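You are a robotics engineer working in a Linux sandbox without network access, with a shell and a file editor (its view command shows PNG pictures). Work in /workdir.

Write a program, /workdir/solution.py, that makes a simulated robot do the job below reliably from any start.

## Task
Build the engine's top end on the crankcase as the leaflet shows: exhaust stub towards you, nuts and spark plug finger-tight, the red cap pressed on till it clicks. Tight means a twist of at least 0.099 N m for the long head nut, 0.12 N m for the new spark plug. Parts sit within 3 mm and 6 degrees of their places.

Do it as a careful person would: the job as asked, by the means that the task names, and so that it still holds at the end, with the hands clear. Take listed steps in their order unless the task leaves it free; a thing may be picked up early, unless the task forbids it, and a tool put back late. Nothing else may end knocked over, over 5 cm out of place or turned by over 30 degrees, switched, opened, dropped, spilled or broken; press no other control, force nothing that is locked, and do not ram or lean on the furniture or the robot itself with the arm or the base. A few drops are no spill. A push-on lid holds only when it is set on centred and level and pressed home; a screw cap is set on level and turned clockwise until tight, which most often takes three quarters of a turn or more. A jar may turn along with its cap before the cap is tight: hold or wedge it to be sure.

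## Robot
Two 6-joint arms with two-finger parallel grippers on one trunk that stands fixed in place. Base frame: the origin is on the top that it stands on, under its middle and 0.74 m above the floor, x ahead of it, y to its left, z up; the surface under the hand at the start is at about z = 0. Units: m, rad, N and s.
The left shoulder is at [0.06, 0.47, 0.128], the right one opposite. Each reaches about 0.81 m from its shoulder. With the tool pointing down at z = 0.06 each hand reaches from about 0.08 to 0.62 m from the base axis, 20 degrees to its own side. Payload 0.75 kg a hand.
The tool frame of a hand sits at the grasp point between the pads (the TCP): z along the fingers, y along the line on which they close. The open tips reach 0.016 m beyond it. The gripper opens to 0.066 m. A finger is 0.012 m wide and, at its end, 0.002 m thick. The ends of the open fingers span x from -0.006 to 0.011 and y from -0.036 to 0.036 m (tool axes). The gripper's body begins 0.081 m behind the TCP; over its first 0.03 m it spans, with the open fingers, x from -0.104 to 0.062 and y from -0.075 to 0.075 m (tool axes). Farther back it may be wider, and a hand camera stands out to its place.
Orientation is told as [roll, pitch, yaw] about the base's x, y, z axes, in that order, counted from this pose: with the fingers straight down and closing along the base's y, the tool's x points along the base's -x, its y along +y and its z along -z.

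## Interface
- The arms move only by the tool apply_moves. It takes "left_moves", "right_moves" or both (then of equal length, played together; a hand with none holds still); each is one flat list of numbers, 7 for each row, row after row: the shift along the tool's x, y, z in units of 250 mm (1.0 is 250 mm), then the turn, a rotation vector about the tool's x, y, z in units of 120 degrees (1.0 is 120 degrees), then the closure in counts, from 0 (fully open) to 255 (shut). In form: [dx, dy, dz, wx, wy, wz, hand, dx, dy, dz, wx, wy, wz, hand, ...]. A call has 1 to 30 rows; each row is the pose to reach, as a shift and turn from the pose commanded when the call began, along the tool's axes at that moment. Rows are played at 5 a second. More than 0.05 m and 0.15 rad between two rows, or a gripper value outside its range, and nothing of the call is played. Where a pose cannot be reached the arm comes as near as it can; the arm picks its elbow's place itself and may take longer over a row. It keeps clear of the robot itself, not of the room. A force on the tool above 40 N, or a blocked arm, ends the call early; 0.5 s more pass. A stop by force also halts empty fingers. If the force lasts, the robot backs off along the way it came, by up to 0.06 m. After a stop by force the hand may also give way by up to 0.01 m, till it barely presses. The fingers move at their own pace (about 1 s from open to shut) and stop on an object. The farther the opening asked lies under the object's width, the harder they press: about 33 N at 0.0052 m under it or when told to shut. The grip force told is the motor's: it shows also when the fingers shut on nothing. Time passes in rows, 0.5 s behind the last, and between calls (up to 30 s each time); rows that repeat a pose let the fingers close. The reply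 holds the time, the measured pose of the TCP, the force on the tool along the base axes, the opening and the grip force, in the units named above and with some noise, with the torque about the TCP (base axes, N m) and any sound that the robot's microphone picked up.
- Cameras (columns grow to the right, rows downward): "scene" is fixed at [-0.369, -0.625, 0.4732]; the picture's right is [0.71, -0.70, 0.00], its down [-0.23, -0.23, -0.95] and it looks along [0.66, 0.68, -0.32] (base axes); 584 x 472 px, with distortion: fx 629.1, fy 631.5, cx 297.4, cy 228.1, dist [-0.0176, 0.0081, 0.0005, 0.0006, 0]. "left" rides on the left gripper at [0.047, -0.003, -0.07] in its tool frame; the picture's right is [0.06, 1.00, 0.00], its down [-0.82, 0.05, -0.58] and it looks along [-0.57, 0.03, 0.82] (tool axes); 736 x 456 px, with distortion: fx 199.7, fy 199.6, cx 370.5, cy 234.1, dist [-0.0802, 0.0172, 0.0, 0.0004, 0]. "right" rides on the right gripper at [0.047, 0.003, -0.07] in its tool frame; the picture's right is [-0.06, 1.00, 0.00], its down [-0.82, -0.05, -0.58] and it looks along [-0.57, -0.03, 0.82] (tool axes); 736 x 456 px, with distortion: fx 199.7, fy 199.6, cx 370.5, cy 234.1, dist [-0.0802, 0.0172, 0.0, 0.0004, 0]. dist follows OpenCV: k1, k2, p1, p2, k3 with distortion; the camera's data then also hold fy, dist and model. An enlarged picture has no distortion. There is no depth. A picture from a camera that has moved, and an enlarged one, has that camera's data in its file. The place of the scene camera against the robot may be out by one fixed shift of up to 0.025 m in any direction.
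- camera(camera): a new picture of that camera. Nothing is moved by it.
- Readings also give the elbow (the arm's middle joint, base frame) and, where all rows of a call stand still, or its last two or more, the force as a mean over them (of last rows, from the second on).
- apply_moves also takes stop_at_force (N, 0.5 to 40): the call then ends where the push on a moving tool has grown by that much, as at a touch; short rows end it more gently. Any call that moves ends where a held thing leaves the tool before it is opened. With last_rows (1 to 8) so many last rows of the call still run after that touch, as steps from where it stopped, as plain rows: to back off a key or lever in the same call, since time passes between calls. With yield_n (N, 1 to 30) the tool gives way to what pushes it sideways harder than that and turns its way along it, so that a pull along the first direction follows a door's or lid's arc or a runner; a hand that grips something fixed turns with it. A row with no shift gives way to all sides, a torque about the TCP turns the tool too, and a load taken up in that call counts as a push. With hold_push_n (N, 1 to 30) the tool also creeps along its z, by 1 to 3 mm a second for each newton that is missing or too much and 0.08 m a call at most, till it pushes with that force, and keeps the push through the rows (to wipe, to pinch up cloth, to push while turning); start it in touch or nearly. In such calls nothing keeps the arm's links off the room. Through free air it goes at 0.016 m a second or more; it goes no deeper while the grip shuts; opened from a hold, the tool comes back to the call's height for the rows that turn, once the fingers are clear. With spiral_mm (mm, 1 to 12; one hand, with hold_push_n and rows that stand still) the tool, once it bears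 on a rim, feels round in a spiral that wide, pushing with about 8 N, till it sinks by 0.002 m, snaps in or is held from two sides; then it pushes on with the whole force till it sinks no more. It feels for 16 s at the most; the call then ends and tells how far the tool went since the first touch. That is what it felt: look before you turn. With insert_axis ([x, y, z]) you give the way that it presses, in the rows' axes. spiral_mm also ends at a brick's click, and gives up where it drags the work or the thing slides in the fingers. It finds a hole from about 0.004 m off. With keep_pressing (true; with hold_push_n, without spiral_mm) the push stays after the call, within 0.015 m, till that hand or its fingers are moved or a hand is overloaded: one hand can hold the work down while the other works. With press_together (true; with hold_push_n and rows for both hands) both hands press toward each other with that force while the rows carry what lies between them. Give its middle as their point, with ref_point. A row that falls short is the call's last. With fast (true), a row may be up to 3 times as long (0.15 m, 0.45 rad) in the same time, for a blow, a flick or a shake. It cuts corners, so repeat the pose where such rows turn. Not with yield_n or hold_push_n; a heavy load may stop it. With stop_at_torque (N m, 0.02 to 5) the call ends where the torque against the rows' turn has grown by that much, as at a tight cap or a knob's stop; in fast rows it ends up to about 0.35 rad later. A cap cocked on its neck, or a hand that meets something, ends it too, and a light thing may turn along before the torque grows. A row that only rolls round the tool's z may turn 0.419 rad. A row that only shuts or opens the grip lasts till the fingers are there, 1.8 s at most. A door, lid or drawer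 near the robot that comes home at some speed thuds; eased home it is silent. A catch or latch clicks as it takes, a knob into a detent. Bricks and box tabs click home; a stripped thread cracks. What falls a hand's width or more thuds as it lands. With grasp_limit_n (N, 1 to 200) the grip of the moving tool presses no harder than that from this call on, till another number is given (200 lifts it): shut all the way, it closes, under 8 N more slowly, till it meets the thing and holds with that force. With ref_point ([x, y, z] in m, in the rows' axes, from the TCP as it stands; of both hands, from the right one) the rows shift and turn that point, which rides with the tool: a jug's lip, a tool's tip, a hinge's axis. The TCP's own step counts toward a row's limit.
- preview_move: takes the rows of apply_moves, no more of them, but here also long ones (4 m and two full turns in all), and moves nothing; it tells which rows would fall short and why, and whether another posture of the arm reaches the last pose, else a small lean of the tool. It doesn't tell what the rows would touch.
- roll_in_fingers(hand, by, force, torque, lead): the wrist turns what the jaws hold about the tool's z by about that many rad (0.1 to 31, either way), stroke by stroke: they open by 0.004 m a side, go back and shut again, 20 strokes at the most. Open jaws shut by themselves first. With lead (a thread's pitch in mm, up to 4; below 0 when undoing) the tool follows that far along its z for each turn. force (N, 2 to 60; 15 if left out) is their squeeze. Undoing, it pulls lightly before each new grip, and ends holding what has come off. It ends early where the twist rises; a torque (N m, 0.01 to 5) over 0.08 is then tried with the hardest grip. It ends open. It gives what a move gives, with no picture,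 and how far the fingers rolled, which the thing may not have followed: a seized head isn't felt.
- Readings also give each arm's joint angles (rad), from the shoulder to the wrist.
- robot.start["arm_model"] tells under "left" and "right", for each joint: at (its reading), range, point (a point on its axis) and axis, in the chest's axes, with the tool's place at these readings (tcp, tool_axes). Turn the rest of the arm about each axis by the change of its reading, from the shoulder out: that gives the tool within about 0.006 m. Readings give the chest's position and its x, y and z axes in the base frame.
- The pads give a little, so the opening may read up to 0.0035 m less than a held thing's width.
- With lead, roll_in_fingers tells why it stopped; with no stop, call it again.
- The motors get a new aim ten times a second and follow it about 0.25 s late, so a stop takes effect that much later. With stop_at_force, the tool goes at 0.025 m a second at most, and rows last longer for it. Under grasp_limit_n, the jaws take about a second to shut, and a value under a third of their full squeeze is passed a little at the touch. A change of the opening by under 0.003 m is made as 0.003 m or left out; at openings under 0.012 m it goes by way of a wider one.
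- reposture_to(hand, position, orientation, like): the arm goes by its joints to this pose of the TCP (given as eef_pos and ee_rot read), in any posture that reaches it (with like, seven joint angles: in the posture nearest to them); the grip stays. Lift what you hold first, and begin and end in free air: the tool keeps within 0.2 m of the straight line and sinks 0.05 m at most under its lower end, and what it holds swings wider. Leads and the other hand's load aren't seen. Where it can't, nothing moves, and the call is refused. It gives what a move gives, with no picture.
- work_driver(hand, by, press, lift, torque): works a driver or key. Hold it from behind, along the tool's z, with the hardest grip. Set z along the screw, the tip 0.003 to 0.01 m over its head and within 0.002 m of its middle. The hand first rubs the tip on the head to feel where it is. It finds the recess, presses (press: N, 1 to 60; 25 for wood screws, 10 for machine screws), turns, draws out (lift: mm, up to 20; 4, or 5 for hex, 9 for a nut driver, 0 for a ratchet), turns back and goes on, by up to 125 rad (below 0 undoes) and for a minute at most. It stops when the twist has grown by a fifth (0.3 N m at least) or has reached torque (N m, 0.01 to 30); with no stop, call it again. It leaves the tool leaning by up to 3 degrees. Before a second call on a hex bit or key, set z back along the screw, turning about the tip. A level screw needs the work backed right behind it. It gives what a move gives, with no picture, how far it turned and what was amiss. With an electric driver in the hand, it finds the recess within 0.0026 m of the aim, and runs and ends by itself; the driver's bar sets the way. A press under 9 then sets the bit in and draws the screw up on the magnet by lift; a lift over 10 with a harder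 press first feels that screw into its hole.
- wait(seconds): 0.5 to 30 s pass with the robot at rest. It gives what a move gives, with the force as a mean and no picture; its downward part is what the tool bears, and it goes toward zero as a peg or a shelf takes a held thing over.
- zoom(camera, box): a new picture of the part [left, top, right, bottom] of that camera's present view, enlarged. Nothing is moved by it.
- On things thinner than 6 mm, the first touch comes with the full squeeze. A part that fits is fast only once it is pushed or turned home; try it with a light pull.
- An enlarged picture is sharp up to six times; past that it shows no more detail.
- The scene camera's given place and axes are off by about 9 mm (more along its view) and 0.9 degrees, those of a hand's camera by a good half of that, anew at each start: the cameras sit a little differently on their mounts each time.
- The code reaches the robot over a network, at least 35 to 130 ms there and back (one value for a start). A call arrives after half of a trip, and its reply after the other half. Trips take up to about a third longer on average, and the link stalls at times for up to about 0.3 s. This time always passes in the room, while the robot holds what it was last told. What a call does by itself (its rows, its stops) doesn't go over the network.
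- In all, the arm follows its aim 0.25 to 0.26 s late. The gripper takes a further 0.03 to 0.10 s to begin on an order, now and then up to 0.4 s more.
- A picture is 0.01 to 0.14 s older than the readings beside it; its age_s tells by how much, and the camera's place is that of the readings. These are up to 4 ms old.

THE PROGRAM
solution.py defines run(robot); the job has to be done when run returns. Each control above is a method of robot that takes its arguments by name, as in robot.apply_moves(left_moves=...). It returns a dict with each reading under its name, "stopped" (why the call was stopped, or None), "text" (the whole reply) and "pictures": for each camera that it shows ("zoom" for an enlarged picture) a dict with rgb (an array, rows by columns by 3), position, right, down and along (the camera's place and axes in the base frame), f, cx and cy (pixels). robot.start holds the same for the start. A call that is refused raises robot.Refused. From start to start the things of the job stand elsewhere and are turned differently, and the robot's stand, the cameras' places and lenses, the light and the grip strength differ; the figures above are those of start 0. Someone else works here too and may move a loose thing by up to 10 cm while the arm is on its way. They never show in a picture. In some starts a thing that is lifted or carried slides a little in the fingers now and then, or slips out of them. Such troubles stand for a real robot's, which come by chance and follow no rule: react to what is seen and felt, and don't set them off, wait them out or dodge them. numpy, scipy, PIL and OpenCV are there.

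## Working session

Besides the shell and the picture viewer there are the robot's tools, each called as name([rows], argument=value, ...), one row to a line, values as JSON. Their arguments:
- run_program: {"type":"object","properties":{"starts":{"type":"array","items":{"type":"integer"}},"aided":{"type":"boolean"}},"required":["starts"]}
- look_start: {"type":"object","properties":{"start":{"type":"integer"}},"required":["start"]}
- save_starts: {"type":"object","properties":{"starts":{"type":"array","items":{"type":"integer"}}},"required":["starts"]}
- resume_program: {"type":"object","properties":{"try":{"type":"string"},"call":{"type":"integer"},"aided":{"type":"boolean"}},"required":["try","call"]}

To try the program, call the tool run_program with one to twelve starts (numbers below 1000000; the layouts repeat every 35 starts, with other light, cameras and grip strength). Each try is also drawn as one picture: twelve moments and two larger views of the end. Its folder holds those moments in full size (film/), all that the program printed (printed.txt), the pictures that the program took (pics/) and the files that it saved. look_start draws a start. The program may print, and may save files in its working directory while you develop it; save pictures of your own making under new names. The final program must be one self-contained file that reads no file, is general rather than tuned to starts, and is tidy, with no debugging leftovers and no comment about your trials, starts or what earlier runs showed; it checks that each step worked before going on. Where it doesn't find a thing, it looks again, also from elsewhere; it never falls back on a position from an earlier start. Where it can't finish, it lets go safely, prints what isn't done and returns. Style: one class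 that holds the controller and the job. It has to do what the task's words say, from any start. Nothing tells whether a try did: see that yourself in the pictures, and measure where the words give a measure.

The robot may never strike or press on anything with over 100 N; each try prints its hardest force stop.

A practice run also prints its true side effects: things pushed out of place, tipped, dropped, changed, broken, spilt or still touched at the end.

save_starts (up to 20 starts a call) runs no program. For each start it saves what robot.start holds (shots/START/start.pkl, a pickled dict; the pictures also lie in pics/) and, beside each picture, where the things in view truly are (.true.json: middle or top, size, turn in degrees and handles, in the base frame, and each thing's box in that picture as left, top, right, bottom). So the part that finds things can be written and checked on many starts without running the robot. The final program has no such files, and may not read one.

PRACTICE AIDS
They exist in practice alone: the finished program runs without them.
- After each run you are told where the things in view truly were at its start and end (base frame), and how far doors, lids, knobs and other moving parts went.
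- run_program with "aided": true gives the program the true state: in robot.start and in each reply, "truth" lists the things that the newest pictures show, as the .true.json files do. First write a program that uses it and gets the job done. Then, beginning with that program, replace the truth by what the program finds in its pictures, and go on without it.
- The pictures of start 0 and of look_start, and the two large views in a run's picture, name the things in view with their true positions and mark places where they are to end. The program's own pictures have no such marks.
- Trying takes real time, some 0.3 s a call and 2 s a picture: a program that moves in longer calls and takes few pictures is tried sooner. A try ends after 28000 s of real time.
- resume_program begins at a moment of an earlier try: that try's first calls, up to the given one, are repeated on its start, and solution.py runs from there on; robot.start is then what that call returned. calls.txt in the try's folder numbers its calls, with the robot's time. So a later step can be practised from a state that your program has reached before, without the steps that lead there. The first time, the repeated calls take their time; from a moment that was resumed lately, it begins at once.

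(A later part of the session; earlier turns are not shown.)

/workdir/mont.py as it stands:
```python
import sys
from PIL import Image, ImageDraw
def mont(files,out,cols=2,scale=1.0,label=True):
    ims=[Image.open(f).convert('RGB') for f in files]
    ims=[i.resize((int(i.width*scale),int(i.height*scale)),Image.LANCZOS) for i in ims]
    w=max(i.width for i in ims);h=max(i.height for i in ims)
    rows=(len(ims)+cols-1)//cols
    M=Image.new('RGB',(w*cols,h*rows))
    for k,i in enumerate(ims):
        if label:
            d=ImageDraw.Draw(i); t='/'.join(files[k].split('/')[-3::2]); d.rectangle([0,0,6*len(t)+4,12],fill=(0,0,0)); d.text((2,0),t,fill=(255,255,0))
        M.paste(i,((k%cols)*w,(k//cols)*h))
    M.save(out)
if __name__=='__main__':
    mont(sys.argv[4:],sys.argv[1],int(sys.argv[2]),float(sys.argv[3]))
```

View /workdir/v/a.png

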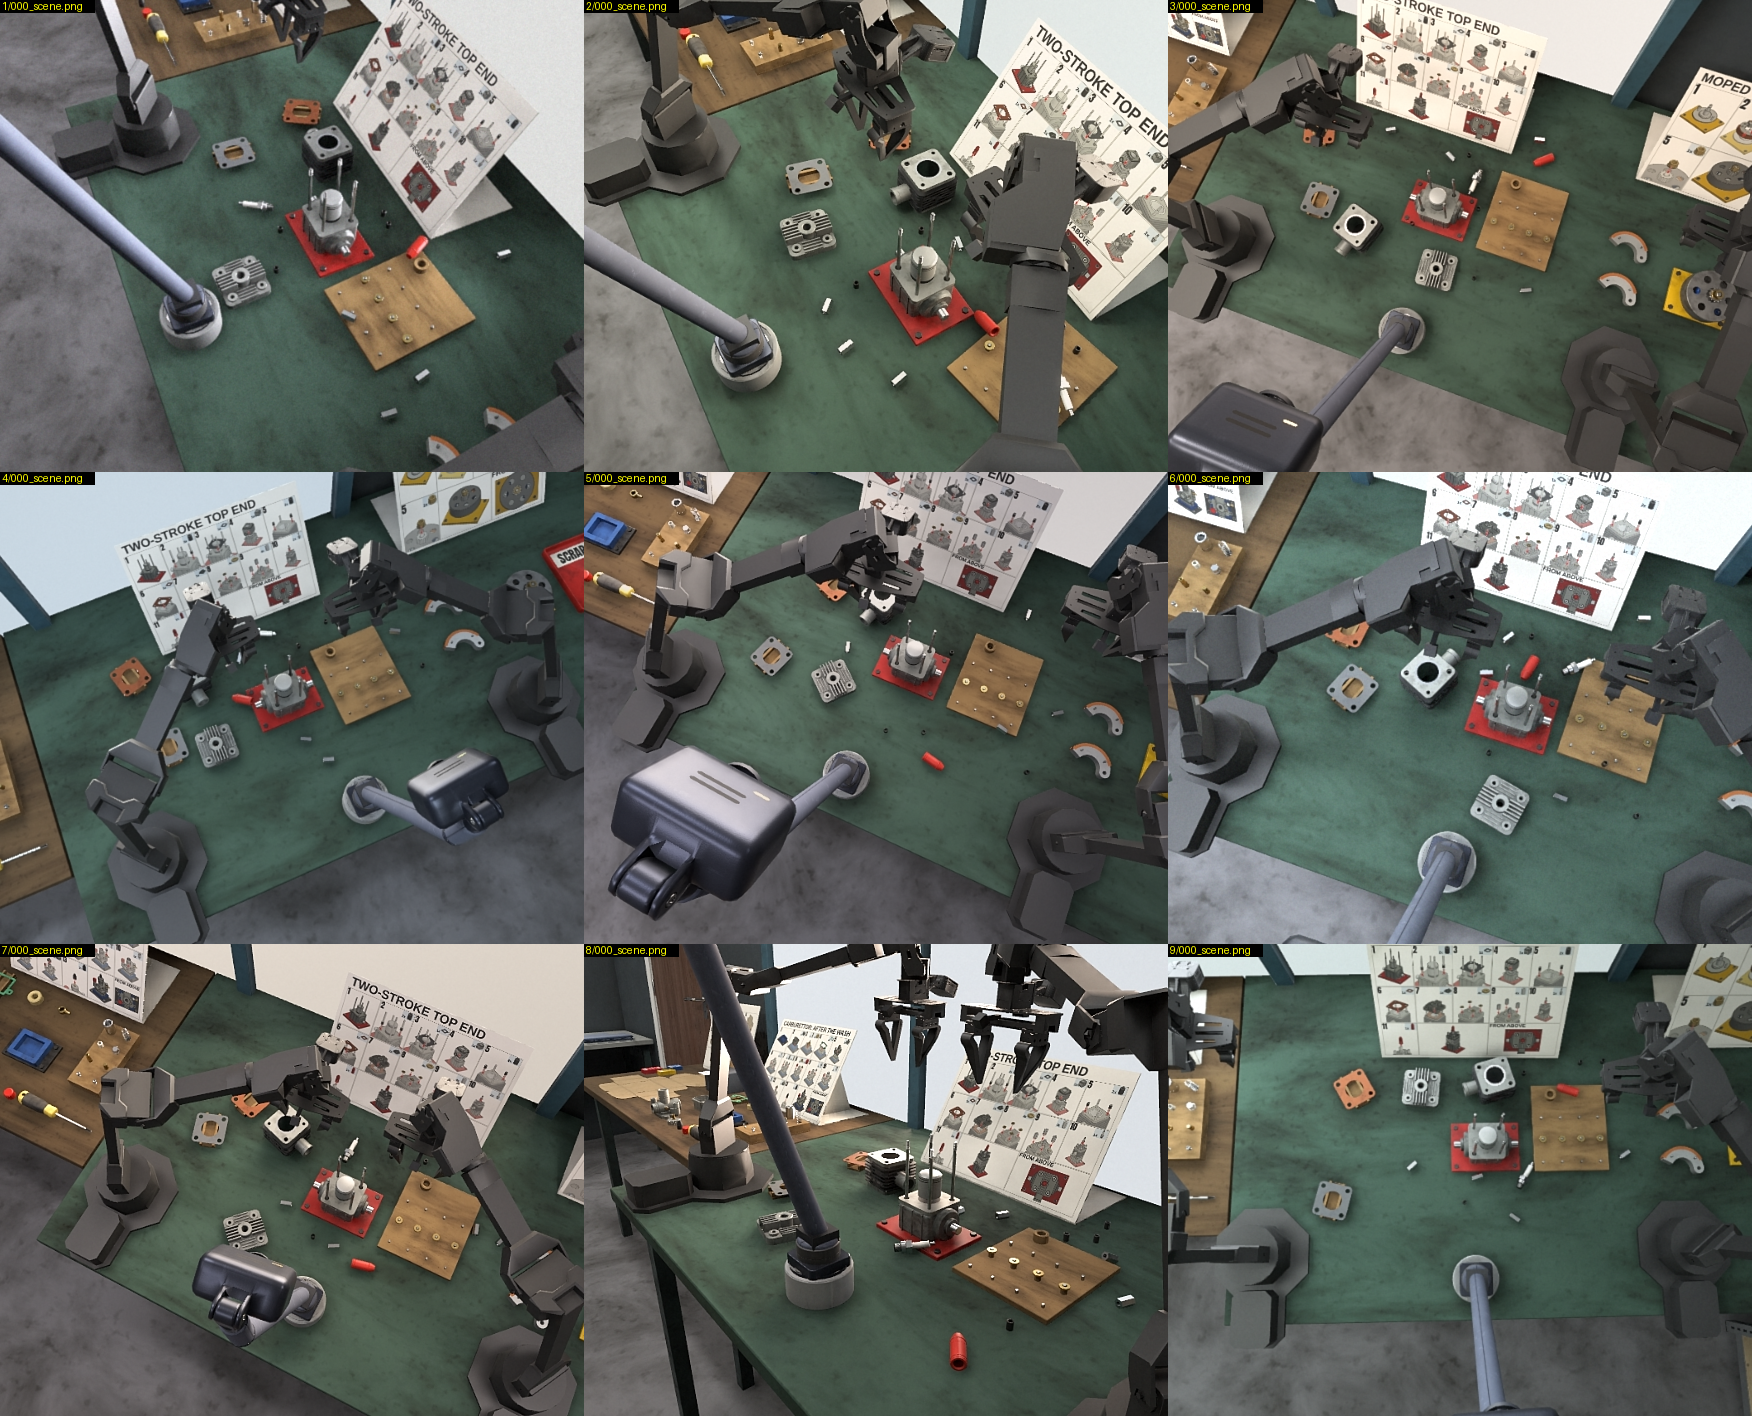

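View /workdir/v/b.png

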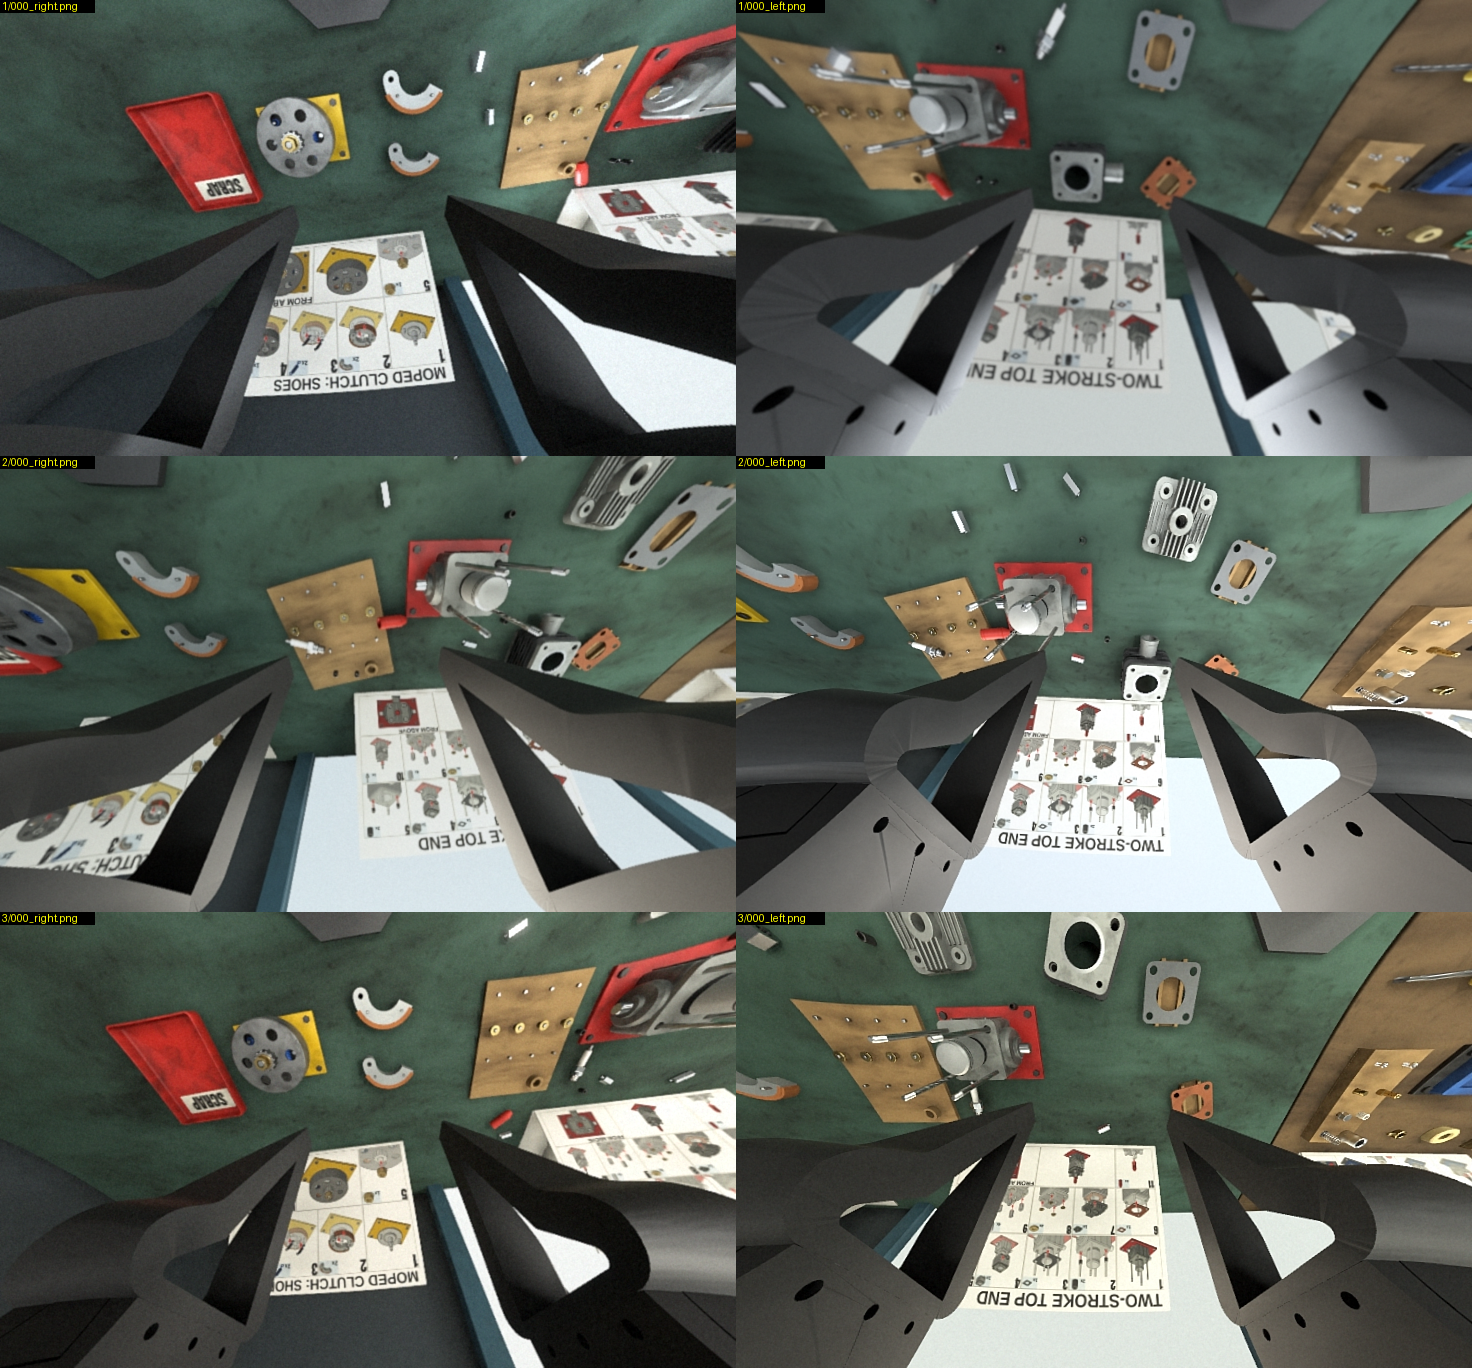

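```bash
cd /workdir; cat > agg.py <<'E'
import json,pickle,numpy as np
def truth(s):
    T={}
    for c in ('scene','left','right'):
        for t in json.load(open(f'shots/{s}/pics/000_{c}.true.json'))['things']:
            T[(t['name'],tuple(t['centre']))]=t
    return list(T.values())
if __name__=='__main__':
  import collections
  by=collections.defaultdict(list)
  for s in range(35):
    st=pickle.load(open(f'shots/{s}/start.pkl','rb'))
    T=truth(s)
    for t in T: by[t['name']].append((s,t))
    p=st['pictures']
    print(s,np.round(p['scene']['position'],2),round(p['scene']['f']),p['scene']['rgb'].shape[:2],round(p['left']['f']),round(p['right']['f']),p['left']['rgb'].shape[:2],np.round(st['left_eef_pos'],2),np.round(st['right_eef_pos'],2),np.round(st['arm_model']['left']['point'][1],2),np.round(st['chest position'],3),len(T))
  for k,v in by.items():
    c=np.array([t['centre'] for s,t in v])
    print(k,len(v),c.min(0),c.max(0),set(tuple(t['size']) for s,t in v),collections.Counter(t['tilt'] for s,t in v),collections.Counter(tuple(t['foot_top_z']) for s,t in v))
  print(st.keys(), p['left'].keys())
E
python3 agg.py; python3 -c "import matplotlib; print(matplotlib.__version__)"; pip list 2>/dev/null; which gcc g++ cc
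```

```text
0 [-0.37 -0.62  0.47] 629 (472, 584) 200 200 (456, 736) [0.28 0.06 0.29] [ 0.28 -0.21  0.29] [0.06 0.47 0.  ] [-0.     0.     0.128] 16
1 [-0.04 -0.53  0.92] 595 (472, 584) 200 200 (456, 736) [0.32 0.28 0.29] [ 0.3  -0.47  0.33] [0.06 0.47 0.  ] [ 0.    -0.     0.128] 16
2 [-0.03 -0.44  0.9 ] 605 (472, 584) 200 200 (456, 736) [0.28 0.09 0.29] [ 0.3  -0.19  0.29] [0.06 0.47 0.  ] [-0.     0.     0.128] 16
3 [ 0.02 -0.14  1.1 ] 467 (472, 584) 200 200 (456, 736) [0.29 0.2  0.29] [ 0.3  -0.47  0.33] [0.06 0.47 0.  ] [-0.    -0.     0.128] 16
4 [-0.18  0.21  1.41] 629 (472, 584) 200 200 (456, 736) [0.31 0.18 0.29] [ 0.28 -0.09  0.31] [0.06 0.47 0.  ] [-0.    -0.     0.128] 16
5 [-0.08 -0.11  1.02] 442 (472, 584) 200 200 (456, 736) [0.28 0.06 0.29] [ 0.35 -0.32  0.29] [0.06 0.47 0.  ] [-0.     0.     0.128] 16
6 [-0.03 -0.06  1.04] 555 (472, 584) 200 200 (456, 736) [0.28 0.09 0.29] [ 0.29 -0.2   0.29] [0.06 0.47 0.  ] [-0.     0.     0.128] 16
7 [-0.22 -0.15  1.36] 629 (472, 584) 200 200 (456, 736) [0.26 0.12 0.29] [ 0.27 -0.1   0.29] [0.06 0.47 0.  ] [-0.    -0.     0.128] 16
8 [-0.35 -0.56  0.46] 518 (472, 584) 200 200 (456, 736) [0.31 0.16 0.29] [ 0.28 -0.09  0.29] [0.06 0.47 0.  ] [-0.     0.     0.128] 16
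9 [0.06 0.04 1.13] 494 (472, 584) 200 200 (456, 736) [0.4  0.47 0.29] [ 0.32 -0.27  0.29] [0.06 0.47 0.  ] [0.    0.    0.128] 16
10 [ 0.14 -0.76  0.43] 623 (472, 584) 200 200 (456, 736) [0.27 0.11 0.29] [ 0.32 -0.16  0.29] [0.06 0.47 0.  ] [-0.    -0.     0.128] 16
11 [ 0.04 -0.09  1.13] 452 (472, 584) 200 200 (456, 736) [0.4  0.47 0.29] [ 0.38 -0.45  0.29] [0.06 0.47 0.  ] [-0.     0.     0.128] 16
12 [-0.19 -0.    1.44] 629 (472, 584) 200 200 (456, 736) [0.28 0.06 0.29] [ 0.29 -0.21  0.29] [0.06 0.47 0.  ] [-0.     0.     0.128] 16
13 [ 0.06 -0.04  1.12] 585 (472, 584) 200 200 (456, 736) [0.3  0.47 0.33] [ 0.29 -0.2   0.33] [0.06 0.47 0.  ] [-0.     0.     0.128] 16
14 [-0.07 -0.03  1.07] 563 (472, 584) 200 200 (456, 736) [0.28 0.06 0.29] [ 0.29 -0.21  0.33] [0.06 0.47 0.  ] [-0.    -0.     0.128] 16
15 [ 0.14 -0.78  0.48] 573 (472, 584) 200 200 (456, 736) [0.27 0.11 0.29] [ 0.26 -0.12  0.29] [0.06 0.47 0.  ] [-0.     0.     0.128] 16
16 [-0.22  0.17  1.35] 629 (472, 584) 200 200 (456, 736) [0.34 0.3  0.29] [ 0.29 -0.05  0.29] [0.06 0.47 0.  ] [-0.     0.     0.128] 16
17 [0.   0.29 1.09] 587 (472, 584) 200 200 (456, 736) [0.4  0.47 0.29] [ 0.3  -0.19  0.29] [0.06 0.47 0.  ] [-0.    -0.     0.128] 16
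18 [0.09 0.12 1.06] 629 (472, 584) 200 200 (456, 736) [0.31 0.33 0.33] [ 0.29 -0.04  0.29] [0.06 0.47 0.  ] [-0.    -0.     0.128] 16
19 [ 0.02 -0.01  1.07] 494 (472, 584) 200 200 (456, 736) [0.29 0.05 0.29] [ 0.3  -0.19  0.29] [0.06 0.47 0.  ] [ 0.    -0.     0.128] 16
20 [ 0.11 -0.79  0.48] 604 (472, 584) 200 200 (456, 736) [0.26 0.12 0.29] [ 0.28 -0.07  0.29] [0.06 0.47 0.  ] [0.    0.    0.128] 16
21 [-0.09  0.08  1.07] 512 (472, 584) 200 200 (456, 736) [0.4  0.47 0.29] [ 0.29 -0.2   0.29] [0.06 0.47 0.  ] [0.    0.    0.128] 16
22 [0.01 0.25 1.07] 525 (472, 584) 200 200 (456, 736) [0.3  0.19 0.29] [ 0.28 -0.07  0.29] [0.06 0.47 0.  ] [-0.    -0.     0.128] 16
23 [-0.06  0.27  1.04] 535 (472, 584) 200 200 (456, 736) [0.29 0.21 0.29] [ 0.28 -0.06  0.29] [0.06 0.47 0.  ] [0.    0.    0.128] 16
24 [-0.06 -0.01  1.4 ] 629 (472, 584) 200 200 (456, 736) [0.27 0.1  0.29] [ 0.3  -0.18  0.29] [0.06 0.47 0.  ] [ 0.    -0.     0.128] 16
25 [0.03 0.1  1.13] 504 (472, 584) 200 200 (456, 736) [0.3  0.29 0.33] [ 0.3  -0.47  0.33] [0.06 0.47 0.  ] [-0.     0.     0.128] 16
26 [-0.   -0.21  1.12] 505 (472, 584) 200 200 (456, 736) [0.35 0.36 0.29] [ 0.3  -0.47  0.33] [0.06 0.47 0.  ] [ 0.    -0.     0.128] 16
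27 [ 0.04 -0.73  0.47] 584 (472, 584) 200 200 (456, 736) [0.32 0.27 0.29] [ 0.29 -0.05  0.29] [0.06 0.47 0.  ] [-0.    -0.     0.128] 16
28 [ 0.11 -0.78  0.45] 543 (472, 584) 200 200 (456, 736) [0.27 0.11 0.29] [ 0.26 -0.12  0.29] [0.06 0.47 0.  ] [ 0.    -0.     0.128] 16
29 [-0.28 -0.59  0.34] 576 (472, 584) 200 200 (456, 736) [0.29 0.05 0.29] [ 0.3  -0.2   0.29] [0.06 0.47 0.  ] [-0.    -0.     0.128] 16
30 [-0.29 -0.56  0.35] 523 (472, 584) 200 200 (456, 736) [0.26 0.13 0.33] [ 0.26 -0.12  0.29] [0.06 0.47 0.  ] [ 0.    -0.     0.128] 16
31 [-0.02  0.11  1.08] 455 (472, 584) 200 200 (456, 736) [0.27 0.1  0.29] [ 0.27 -0.11  0.29] [0.06 0.47 0.  ] [ 0.    -0.     0.128] 16
32 [-0.05  0.1   1.09] 566 (472, 584) 200 200 (456, 736) [0.4  0.47 0.29] [ 0.31 -0.18  0.29] [0.06 0.47 0.  ] [-0.    -0.     0.128] 16
33 [-0.37 -0.48  0.64] 543 (472, 584) 200 200 (456, 736) [0.31 0.16 0.29] [ 0.28 -0.07  0.29] [0.06 0.47 0.  ] [-0.     0.     0.128] 16
34 [-0.16  0.52  0.9 ] 539 (472, 584) 200 200 (456, 736) [0.3  0.47 0.33] [ 0.3  -0.29  0.35] [0.06 0.47 0.  ] [0.    0.    0.128] 16
grey base gasket 35 [0.111 0.184 0.016] [0.319 0.526 0.016] {(0.076, 0.076, 0.002)} Counter({0: 35}) Counter({(0.015, 0.017): 35})
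copper head gasket 35 [0.313 0.228 0.016] [0.491 0.529 0.016] {(0.076, 0.076, 0.002)} Counter({0: 35}) Counter({(0.015, 0.017): 35})
black cylinder barrel 35 [ 0.168 -0.037  0.035] [0.533 0.415 0.035] {(0.082, 0.112, 0.07)} Counter({0: 35}) Counter({(0.0, 0.07): 35})
finned cylinder head 35 [ 0.053 -0.071  0.015] [0.572 0.341 0.015] {(0.084, 0.084, 0.03)} Counter({0: 35}) Counter({(0.0, 0.03): 35})
hollow dowel 129 [ 0.028 -0.401  0.005] [0.518 0.24  0.016] {(0.01, 0.01, 0.014)} Counter({0: 125, 90: 4}) Counter({(0.0, 0.014): 105, (0.009, 0.023): 14, (0.008, 0.022): 6, (-0.002, 0.011): 4})
thick washer 140 [ 0.229 -0.353  0.021] [0.357 0.038 0.021] {(0.016, 0.016, 0.003)} Counter({0: 140}) Counter({(0.019, 0.022): 140})
long head nut 140 [ 0.027 -0.384  0.007] [0.599 0.208 0.016] {(0.013, 0.015, 0.024)} Counter({90: 137, 65: 2, 63: 1}) Counter({(0.0, 0.013): 114, (0.009, 0.022): 14, (-0.003, 0.016): 7, (0.008, 0.021): 2, (-0.001, 0.024): 1, (-0.001, 0.023): 1, (0.0, 0.023): 1})
new spark plug 7 [ 0.171 -0.287  0.01 ] [0.473 0.056 0.019] {(0.024, 0.021, 0.069)} Counter({90: 6, 83: 1}) Counter({(0.0, 0.021): 3, (0.009, 0.03): 2, (-0.005, 0.026): 1, (-0.002, 0.028): 1})
red plug cap 3 [ 0.331 -0.06   0.01 ] [0.45  0.163 0.013] {(0.02, 0.02, 0.05)} Counter({90: 2, 105: 1}) Counter({(0.0, 0.02): 2, (-0.006, 0.033): 1})
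wooden peg board 1 [ 0.288 -0.228  0.012] [ 0.288 -0.228  0.012] {(0.172, 0.204, 0.024)} Counter({0: 1}) Counter({(0.0, 0.024): 1})
dict_keys(['stopped', 'text', 't', 'left_eef_pos', 'left_ee_rot', 'left_ft_force', 'left_wrist_torque', 'left_opening', 'left_finger_force', 'left_joint angles', 'left_elbow', 'right_eef_pos', 'right_ee_rot', 'right_ft_force', 'right_wrist_torque', 'right_opening', 'right_finger_force', 'right_joint angles', 'right_elbow', 'chest position', 'chest axes', 'pictures', 'arm_model']) dict_keys(['position', 'right', 'down', 'along', 'f', 'cx', 'cy', 'fy', 'dist', 'model', 'age_s', 'rgb'])Traceback (most recent call last):
  File "<string>", line 1, in <module>
    import matplotlib; print(matplotlib.__version__)
    ^^^^^^^^^^^^^^^^^
ModuleNotFoundError: No module named 'matplotlib'
which: no gcc in (/usr/local/sbin:/usr/local/bin:/usr/sbin:/usr/bin:/sbin:/bin)
which: no g++ in (/usr/local/sbin:/usr/local/bin:/usr/sbin:/usr/bin:/sbin:/bin)
which: no cc in (/usr/local/sbin:/usr/local/bin:/usr/sbin:/usr/bin:/sbin:/bin)
```

```bash
cd /workdir; cat > lay.py <<'E'
import numpy as np,cv2,pickle
from agg import truth
# orthorectified scene pictures with truth
tiles=[]
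for s in range(35):
    p=pickle.load(open(f'shots/{s}/start.pkl','rb'))['pictures']['scene']
    res=0.002
    xs=np.arange(0.68,-0.05,-res); ys=np.arange(0.6,-0.5,-res)
    X,Y=np.meshgrid(xs,ys,indexing='ij')
    P=np.stack([X,Y,0*X+0.01],-1)-p['position']
    z=P@p['along'];u=P@p['right']/z;v=P@p['down']/z
    r2=u*u+v*v;d=1+p['dist'][0]*r2+p['dist'][1]*r2*r2
    im=cv2.remap(p['rgb'],(u*d*p['f']+p['cx']).astype('f4'),(v*d*p['fy']+p['cy']).astype('f4'),cv2.INTER_LINEAR)
    for t in truth(s):
        c=t['centre'];q=(int((0.6-c[1])/res),int((0.68-c[0])/res))
        col={'hollow dowel':(255,0,255),'long head nut':(0,255,255),'thick washer':None}.get(t['name'],(255,255,0))
        if col: cv2.circle(im,q,8 if t['size'][0]<0.03 else 20,col,1)
    cv2.putText(im,str(s),(5,25),0,0.8,(255,255,0),2)
    tiles.append(im)
tiles.append(tiles[0]*0)
for k in range(3):
    M=np.vstack([np.hstack(tiles[k*12+r*3:k*12+r*3+3]) for r in range(4)])
    cv2.imwrite(f'v/l{k}.png',M[...,::-1])
E
python3 lay.py
```

```text
(no output)
```

View /workdir/v/l0.png

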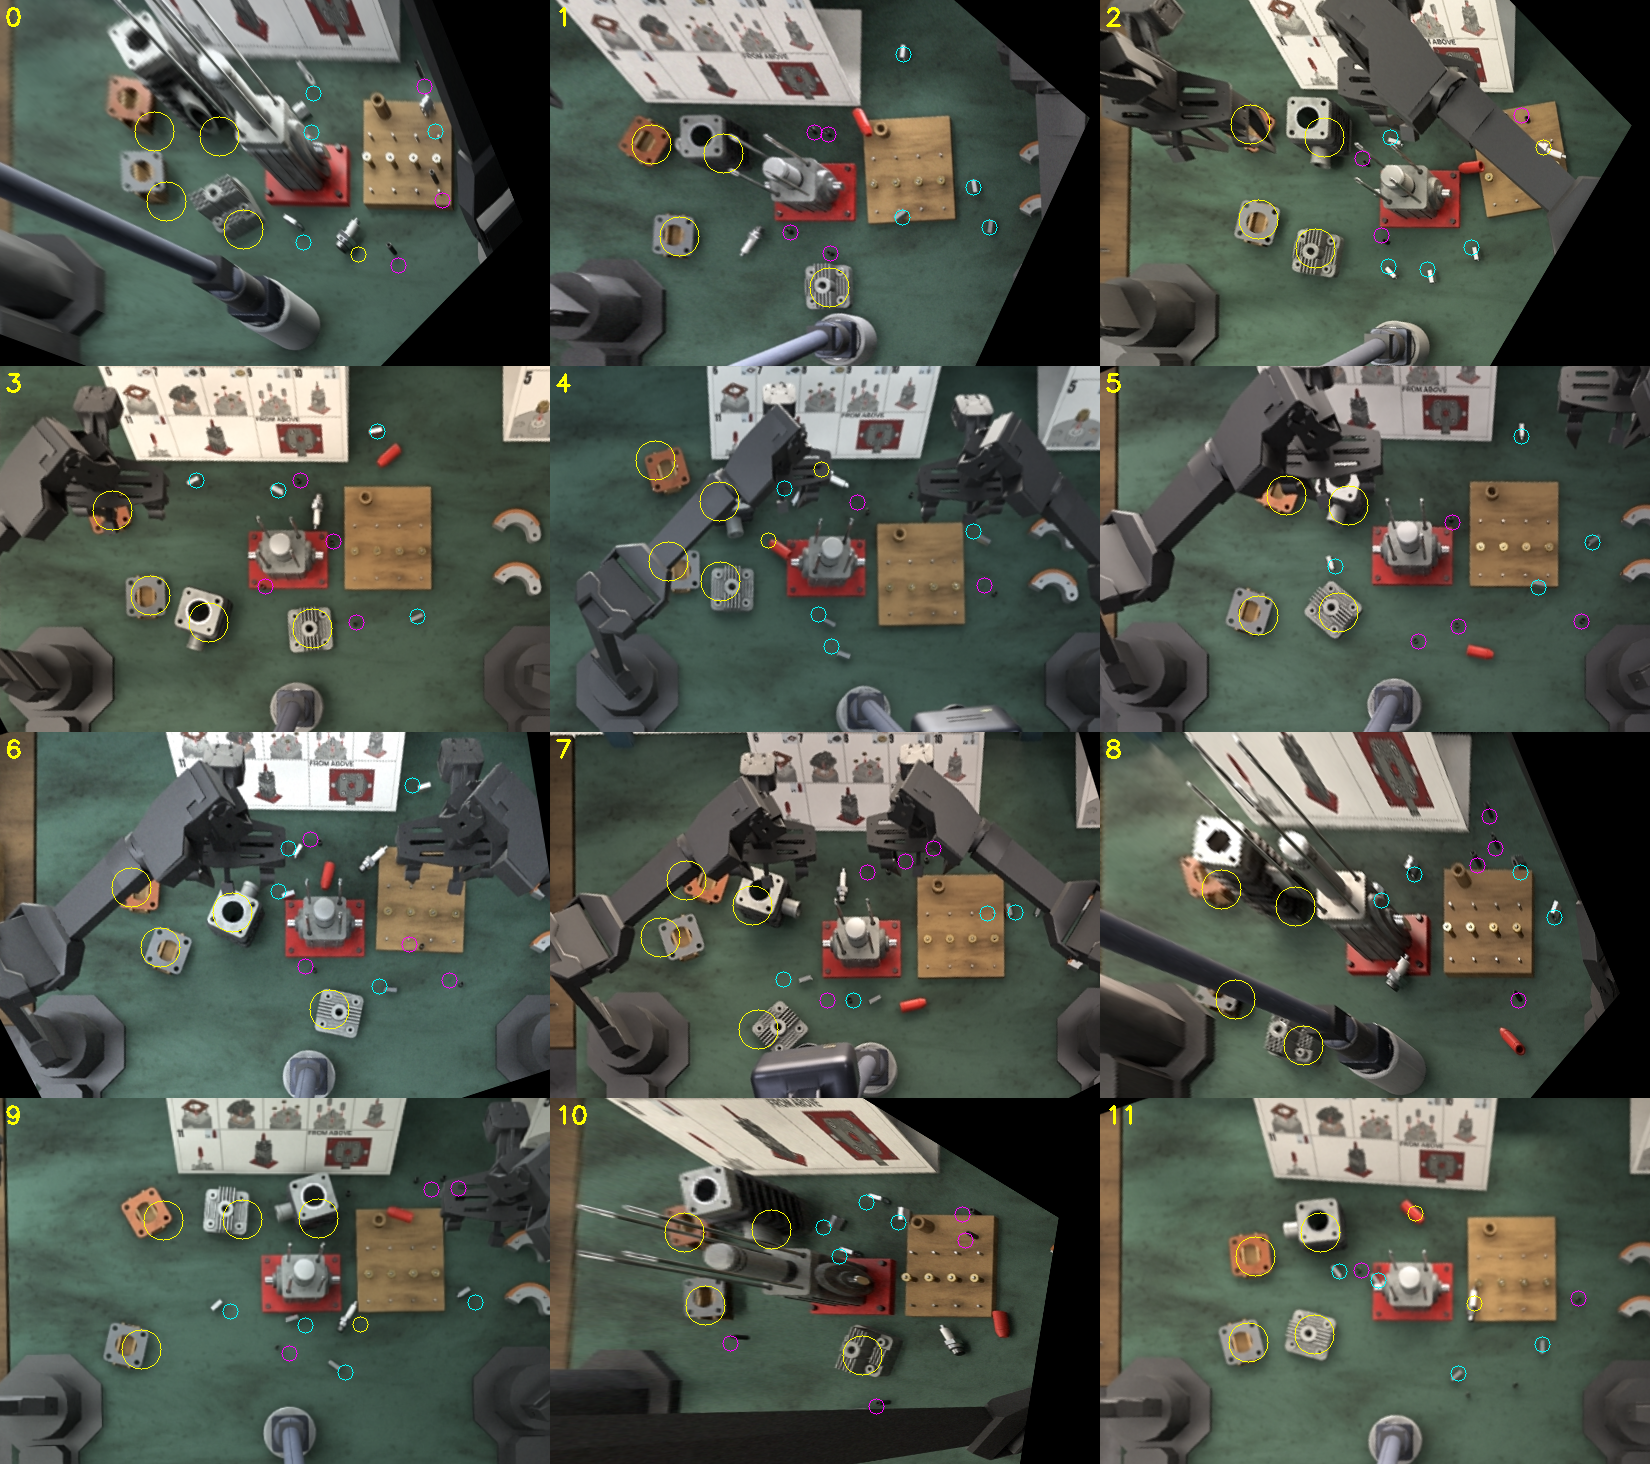

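View /workdir/v/l1.png

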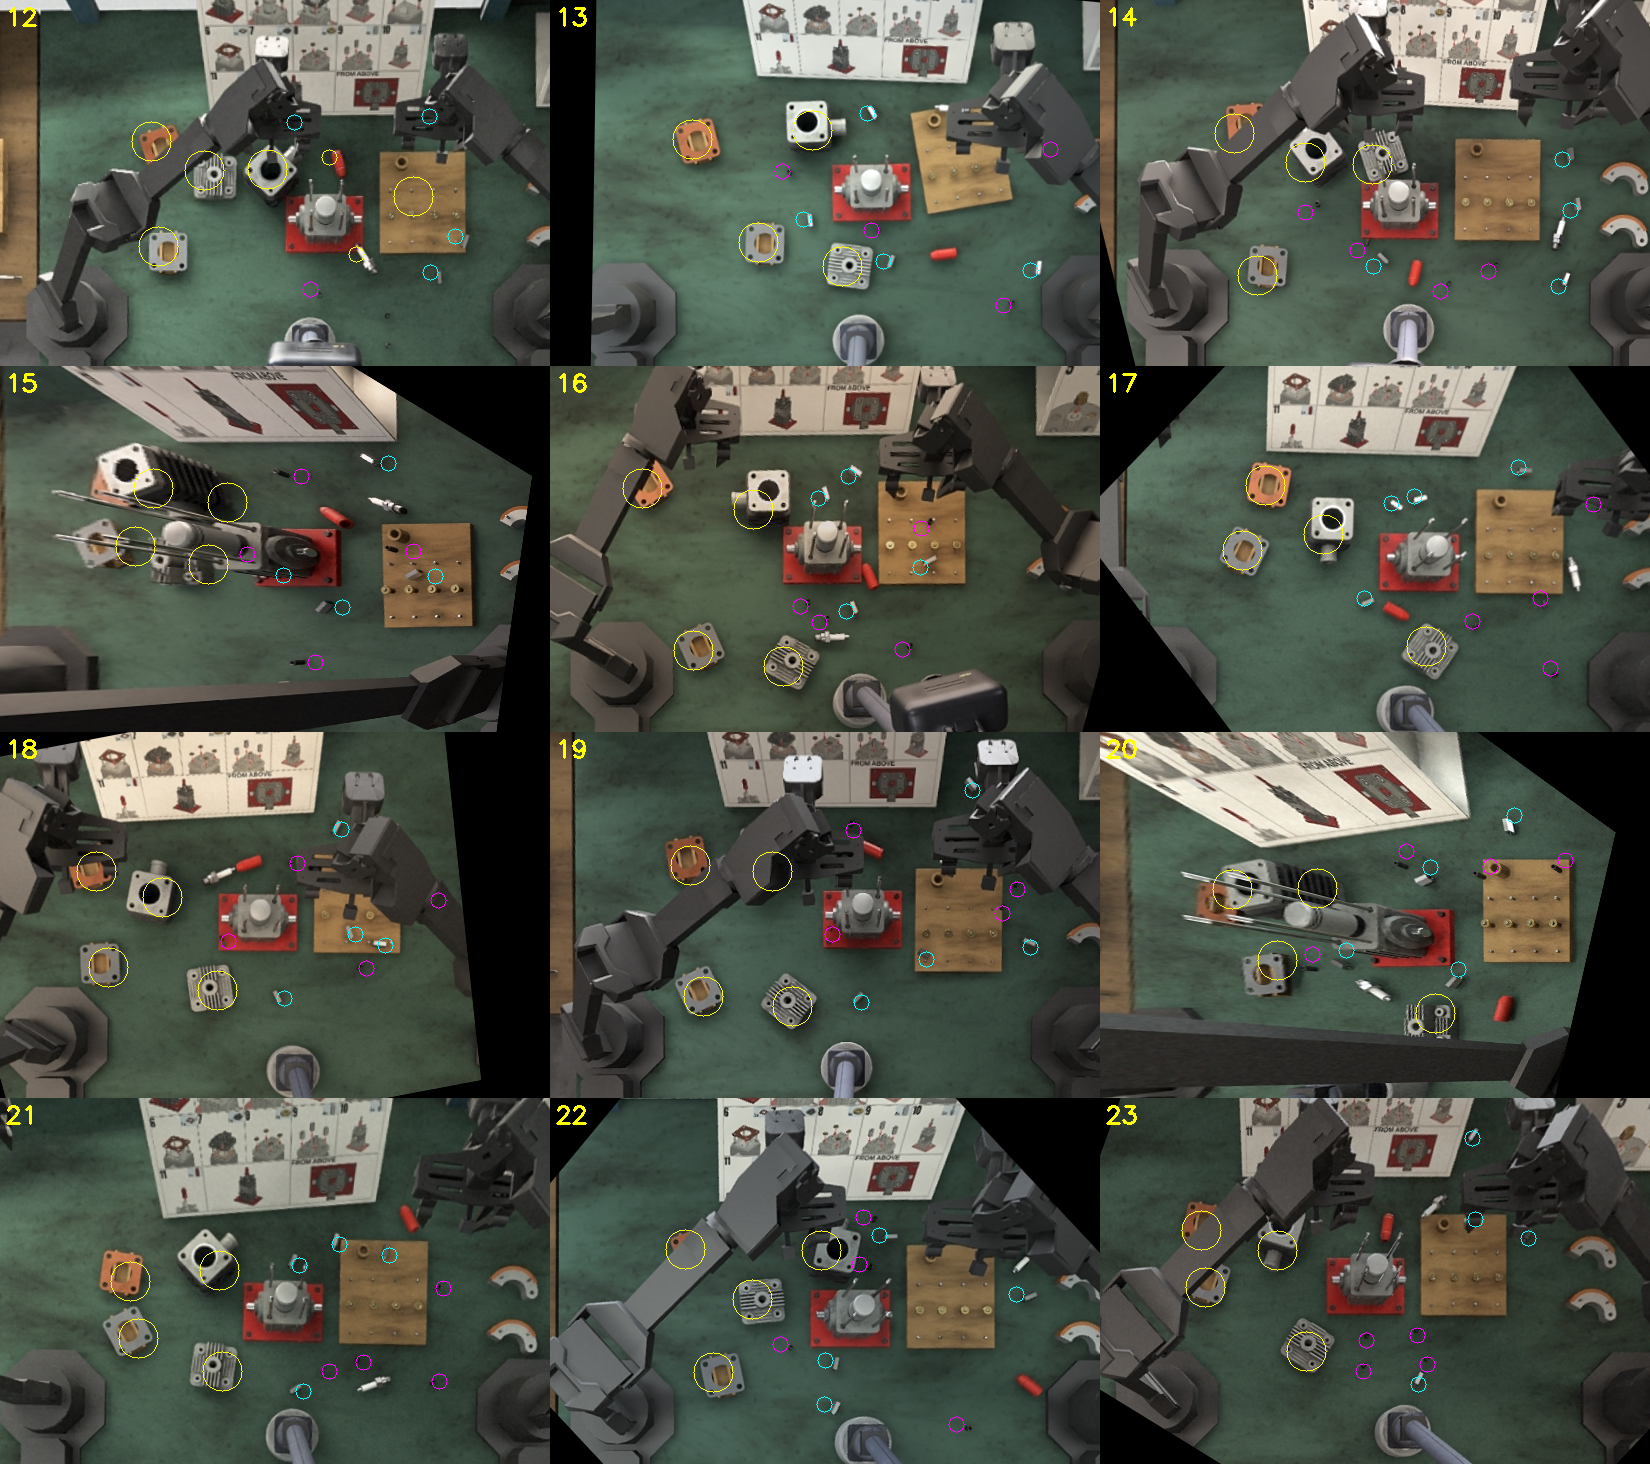

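View /workdir/v/l2.png

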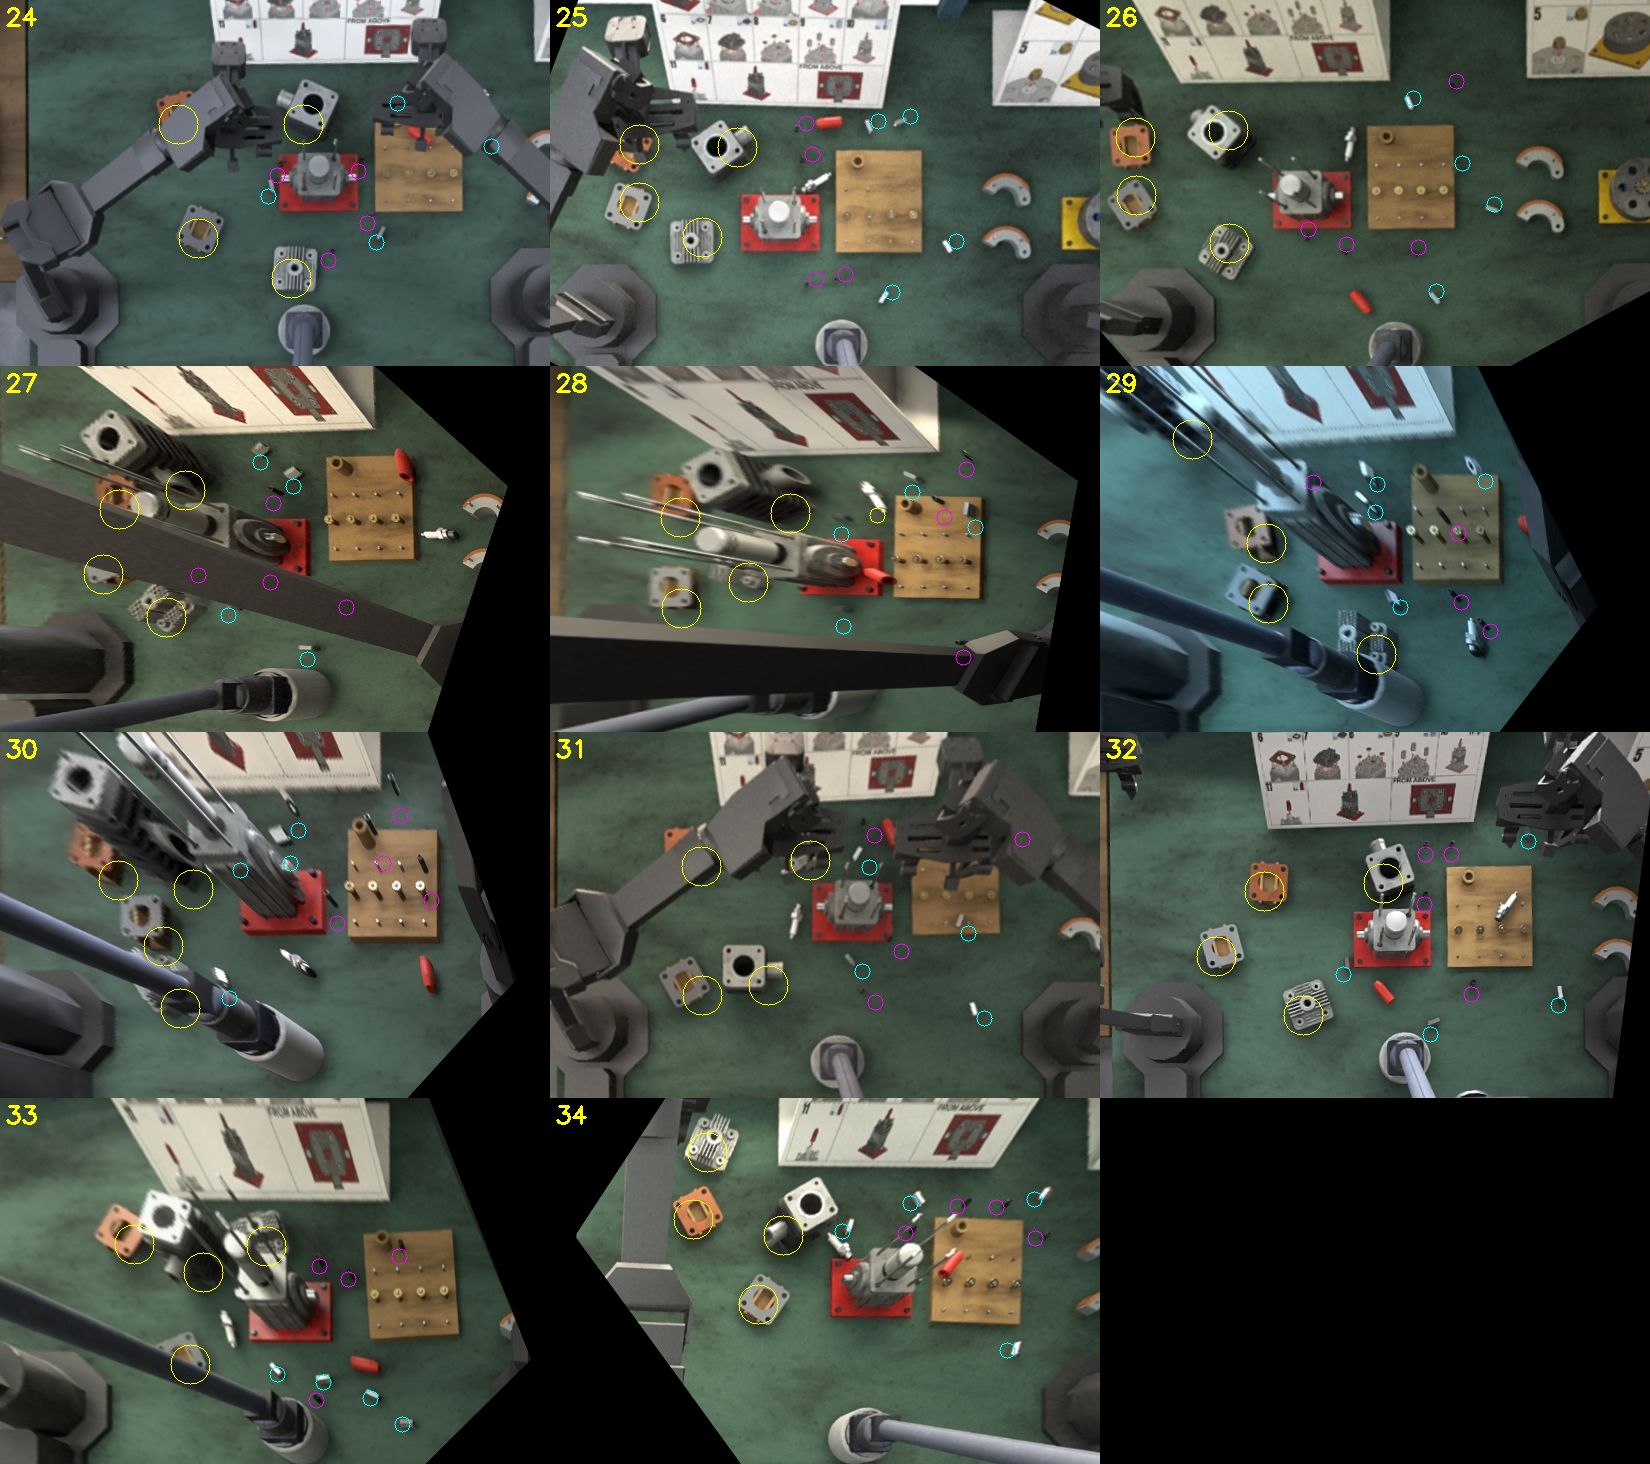

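```bash
cd /workdir
cat > solution.py <<'E'
import time, os, pickle, numpy as np
from scipy.spatial.transform import Rotation as Rot
R0=np.diag([-1.,1,-1])
def run(robot):
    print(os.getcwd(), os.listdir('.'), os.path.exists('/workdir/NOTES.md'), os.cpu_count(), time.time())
    s=robot.start
    def show(tag,r,t0):
        print(tag, 't',r['t'],'wall %.2f'%(time.time()-t0), np.array(r['right_eef_pos']), r['right_ee_rot'], r['right_ft_force'], r['right_joint angles'], r['stopped'], list(r.get('pictures',{}).keys()))
    def mv(rows,**k):
        t0=time.time()
        flat=[]
        for d in rows: flat+= [d[0]/.25,d[1]/.25,d[2]/.25,0,0,0,0]
        r=robot.apply_moves(right_moves=flat,**k); show(str(np.round(rows[-1],4))+' n=%d'%len(rows),r,t0); return r
    r=mv([(0,0,0)]); print(r['text']); print({k:v for k,v in r.items() if k not in('text','pictures')})
    mv([(0,0,0)]*3)
    mv([(0,0,0.02),(0,0,.04),(0,0,.04)])
    mv([(0,0,0)]*3)
    for i in range(8): mv([(0.001,0,0)]*2)
    for i in range(12): mv([(-0.001,0,0)]*2)
    for i in range(8): mv([(0,0.001,0)]*2)
    for i in range(12): mv([(0,-0.001,0)]*2)
    for i in range(8): mv([(0,0,0.001)]*2)
    for i in range(12): mv([(0,0,-0.001)]*2)
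    mv([(0,0,0)]*30)
    t0=time.time(); r=robot.wait(seconds=10); show('wait',r,t0)
    for i in range(2):
        t0=time.time(); r=robot.camera(camera='right'); print('cam',time.time()-t0, r.keys(), r['text'])
        t0=time.time(); r=robot.zoom(camera='right',box=[300,150,420,230]); print('zoom',time.time()-t0, r['text'],r['pictures']['zoom']['rgb'].shape)
    t0=time.time(); r=robot.preview_move(right_moves=[0,1.5,0,0,0,0,0]); print(time.time()-t0, r['text'])
    print(time.time())
E
```

```text
(no output)
```

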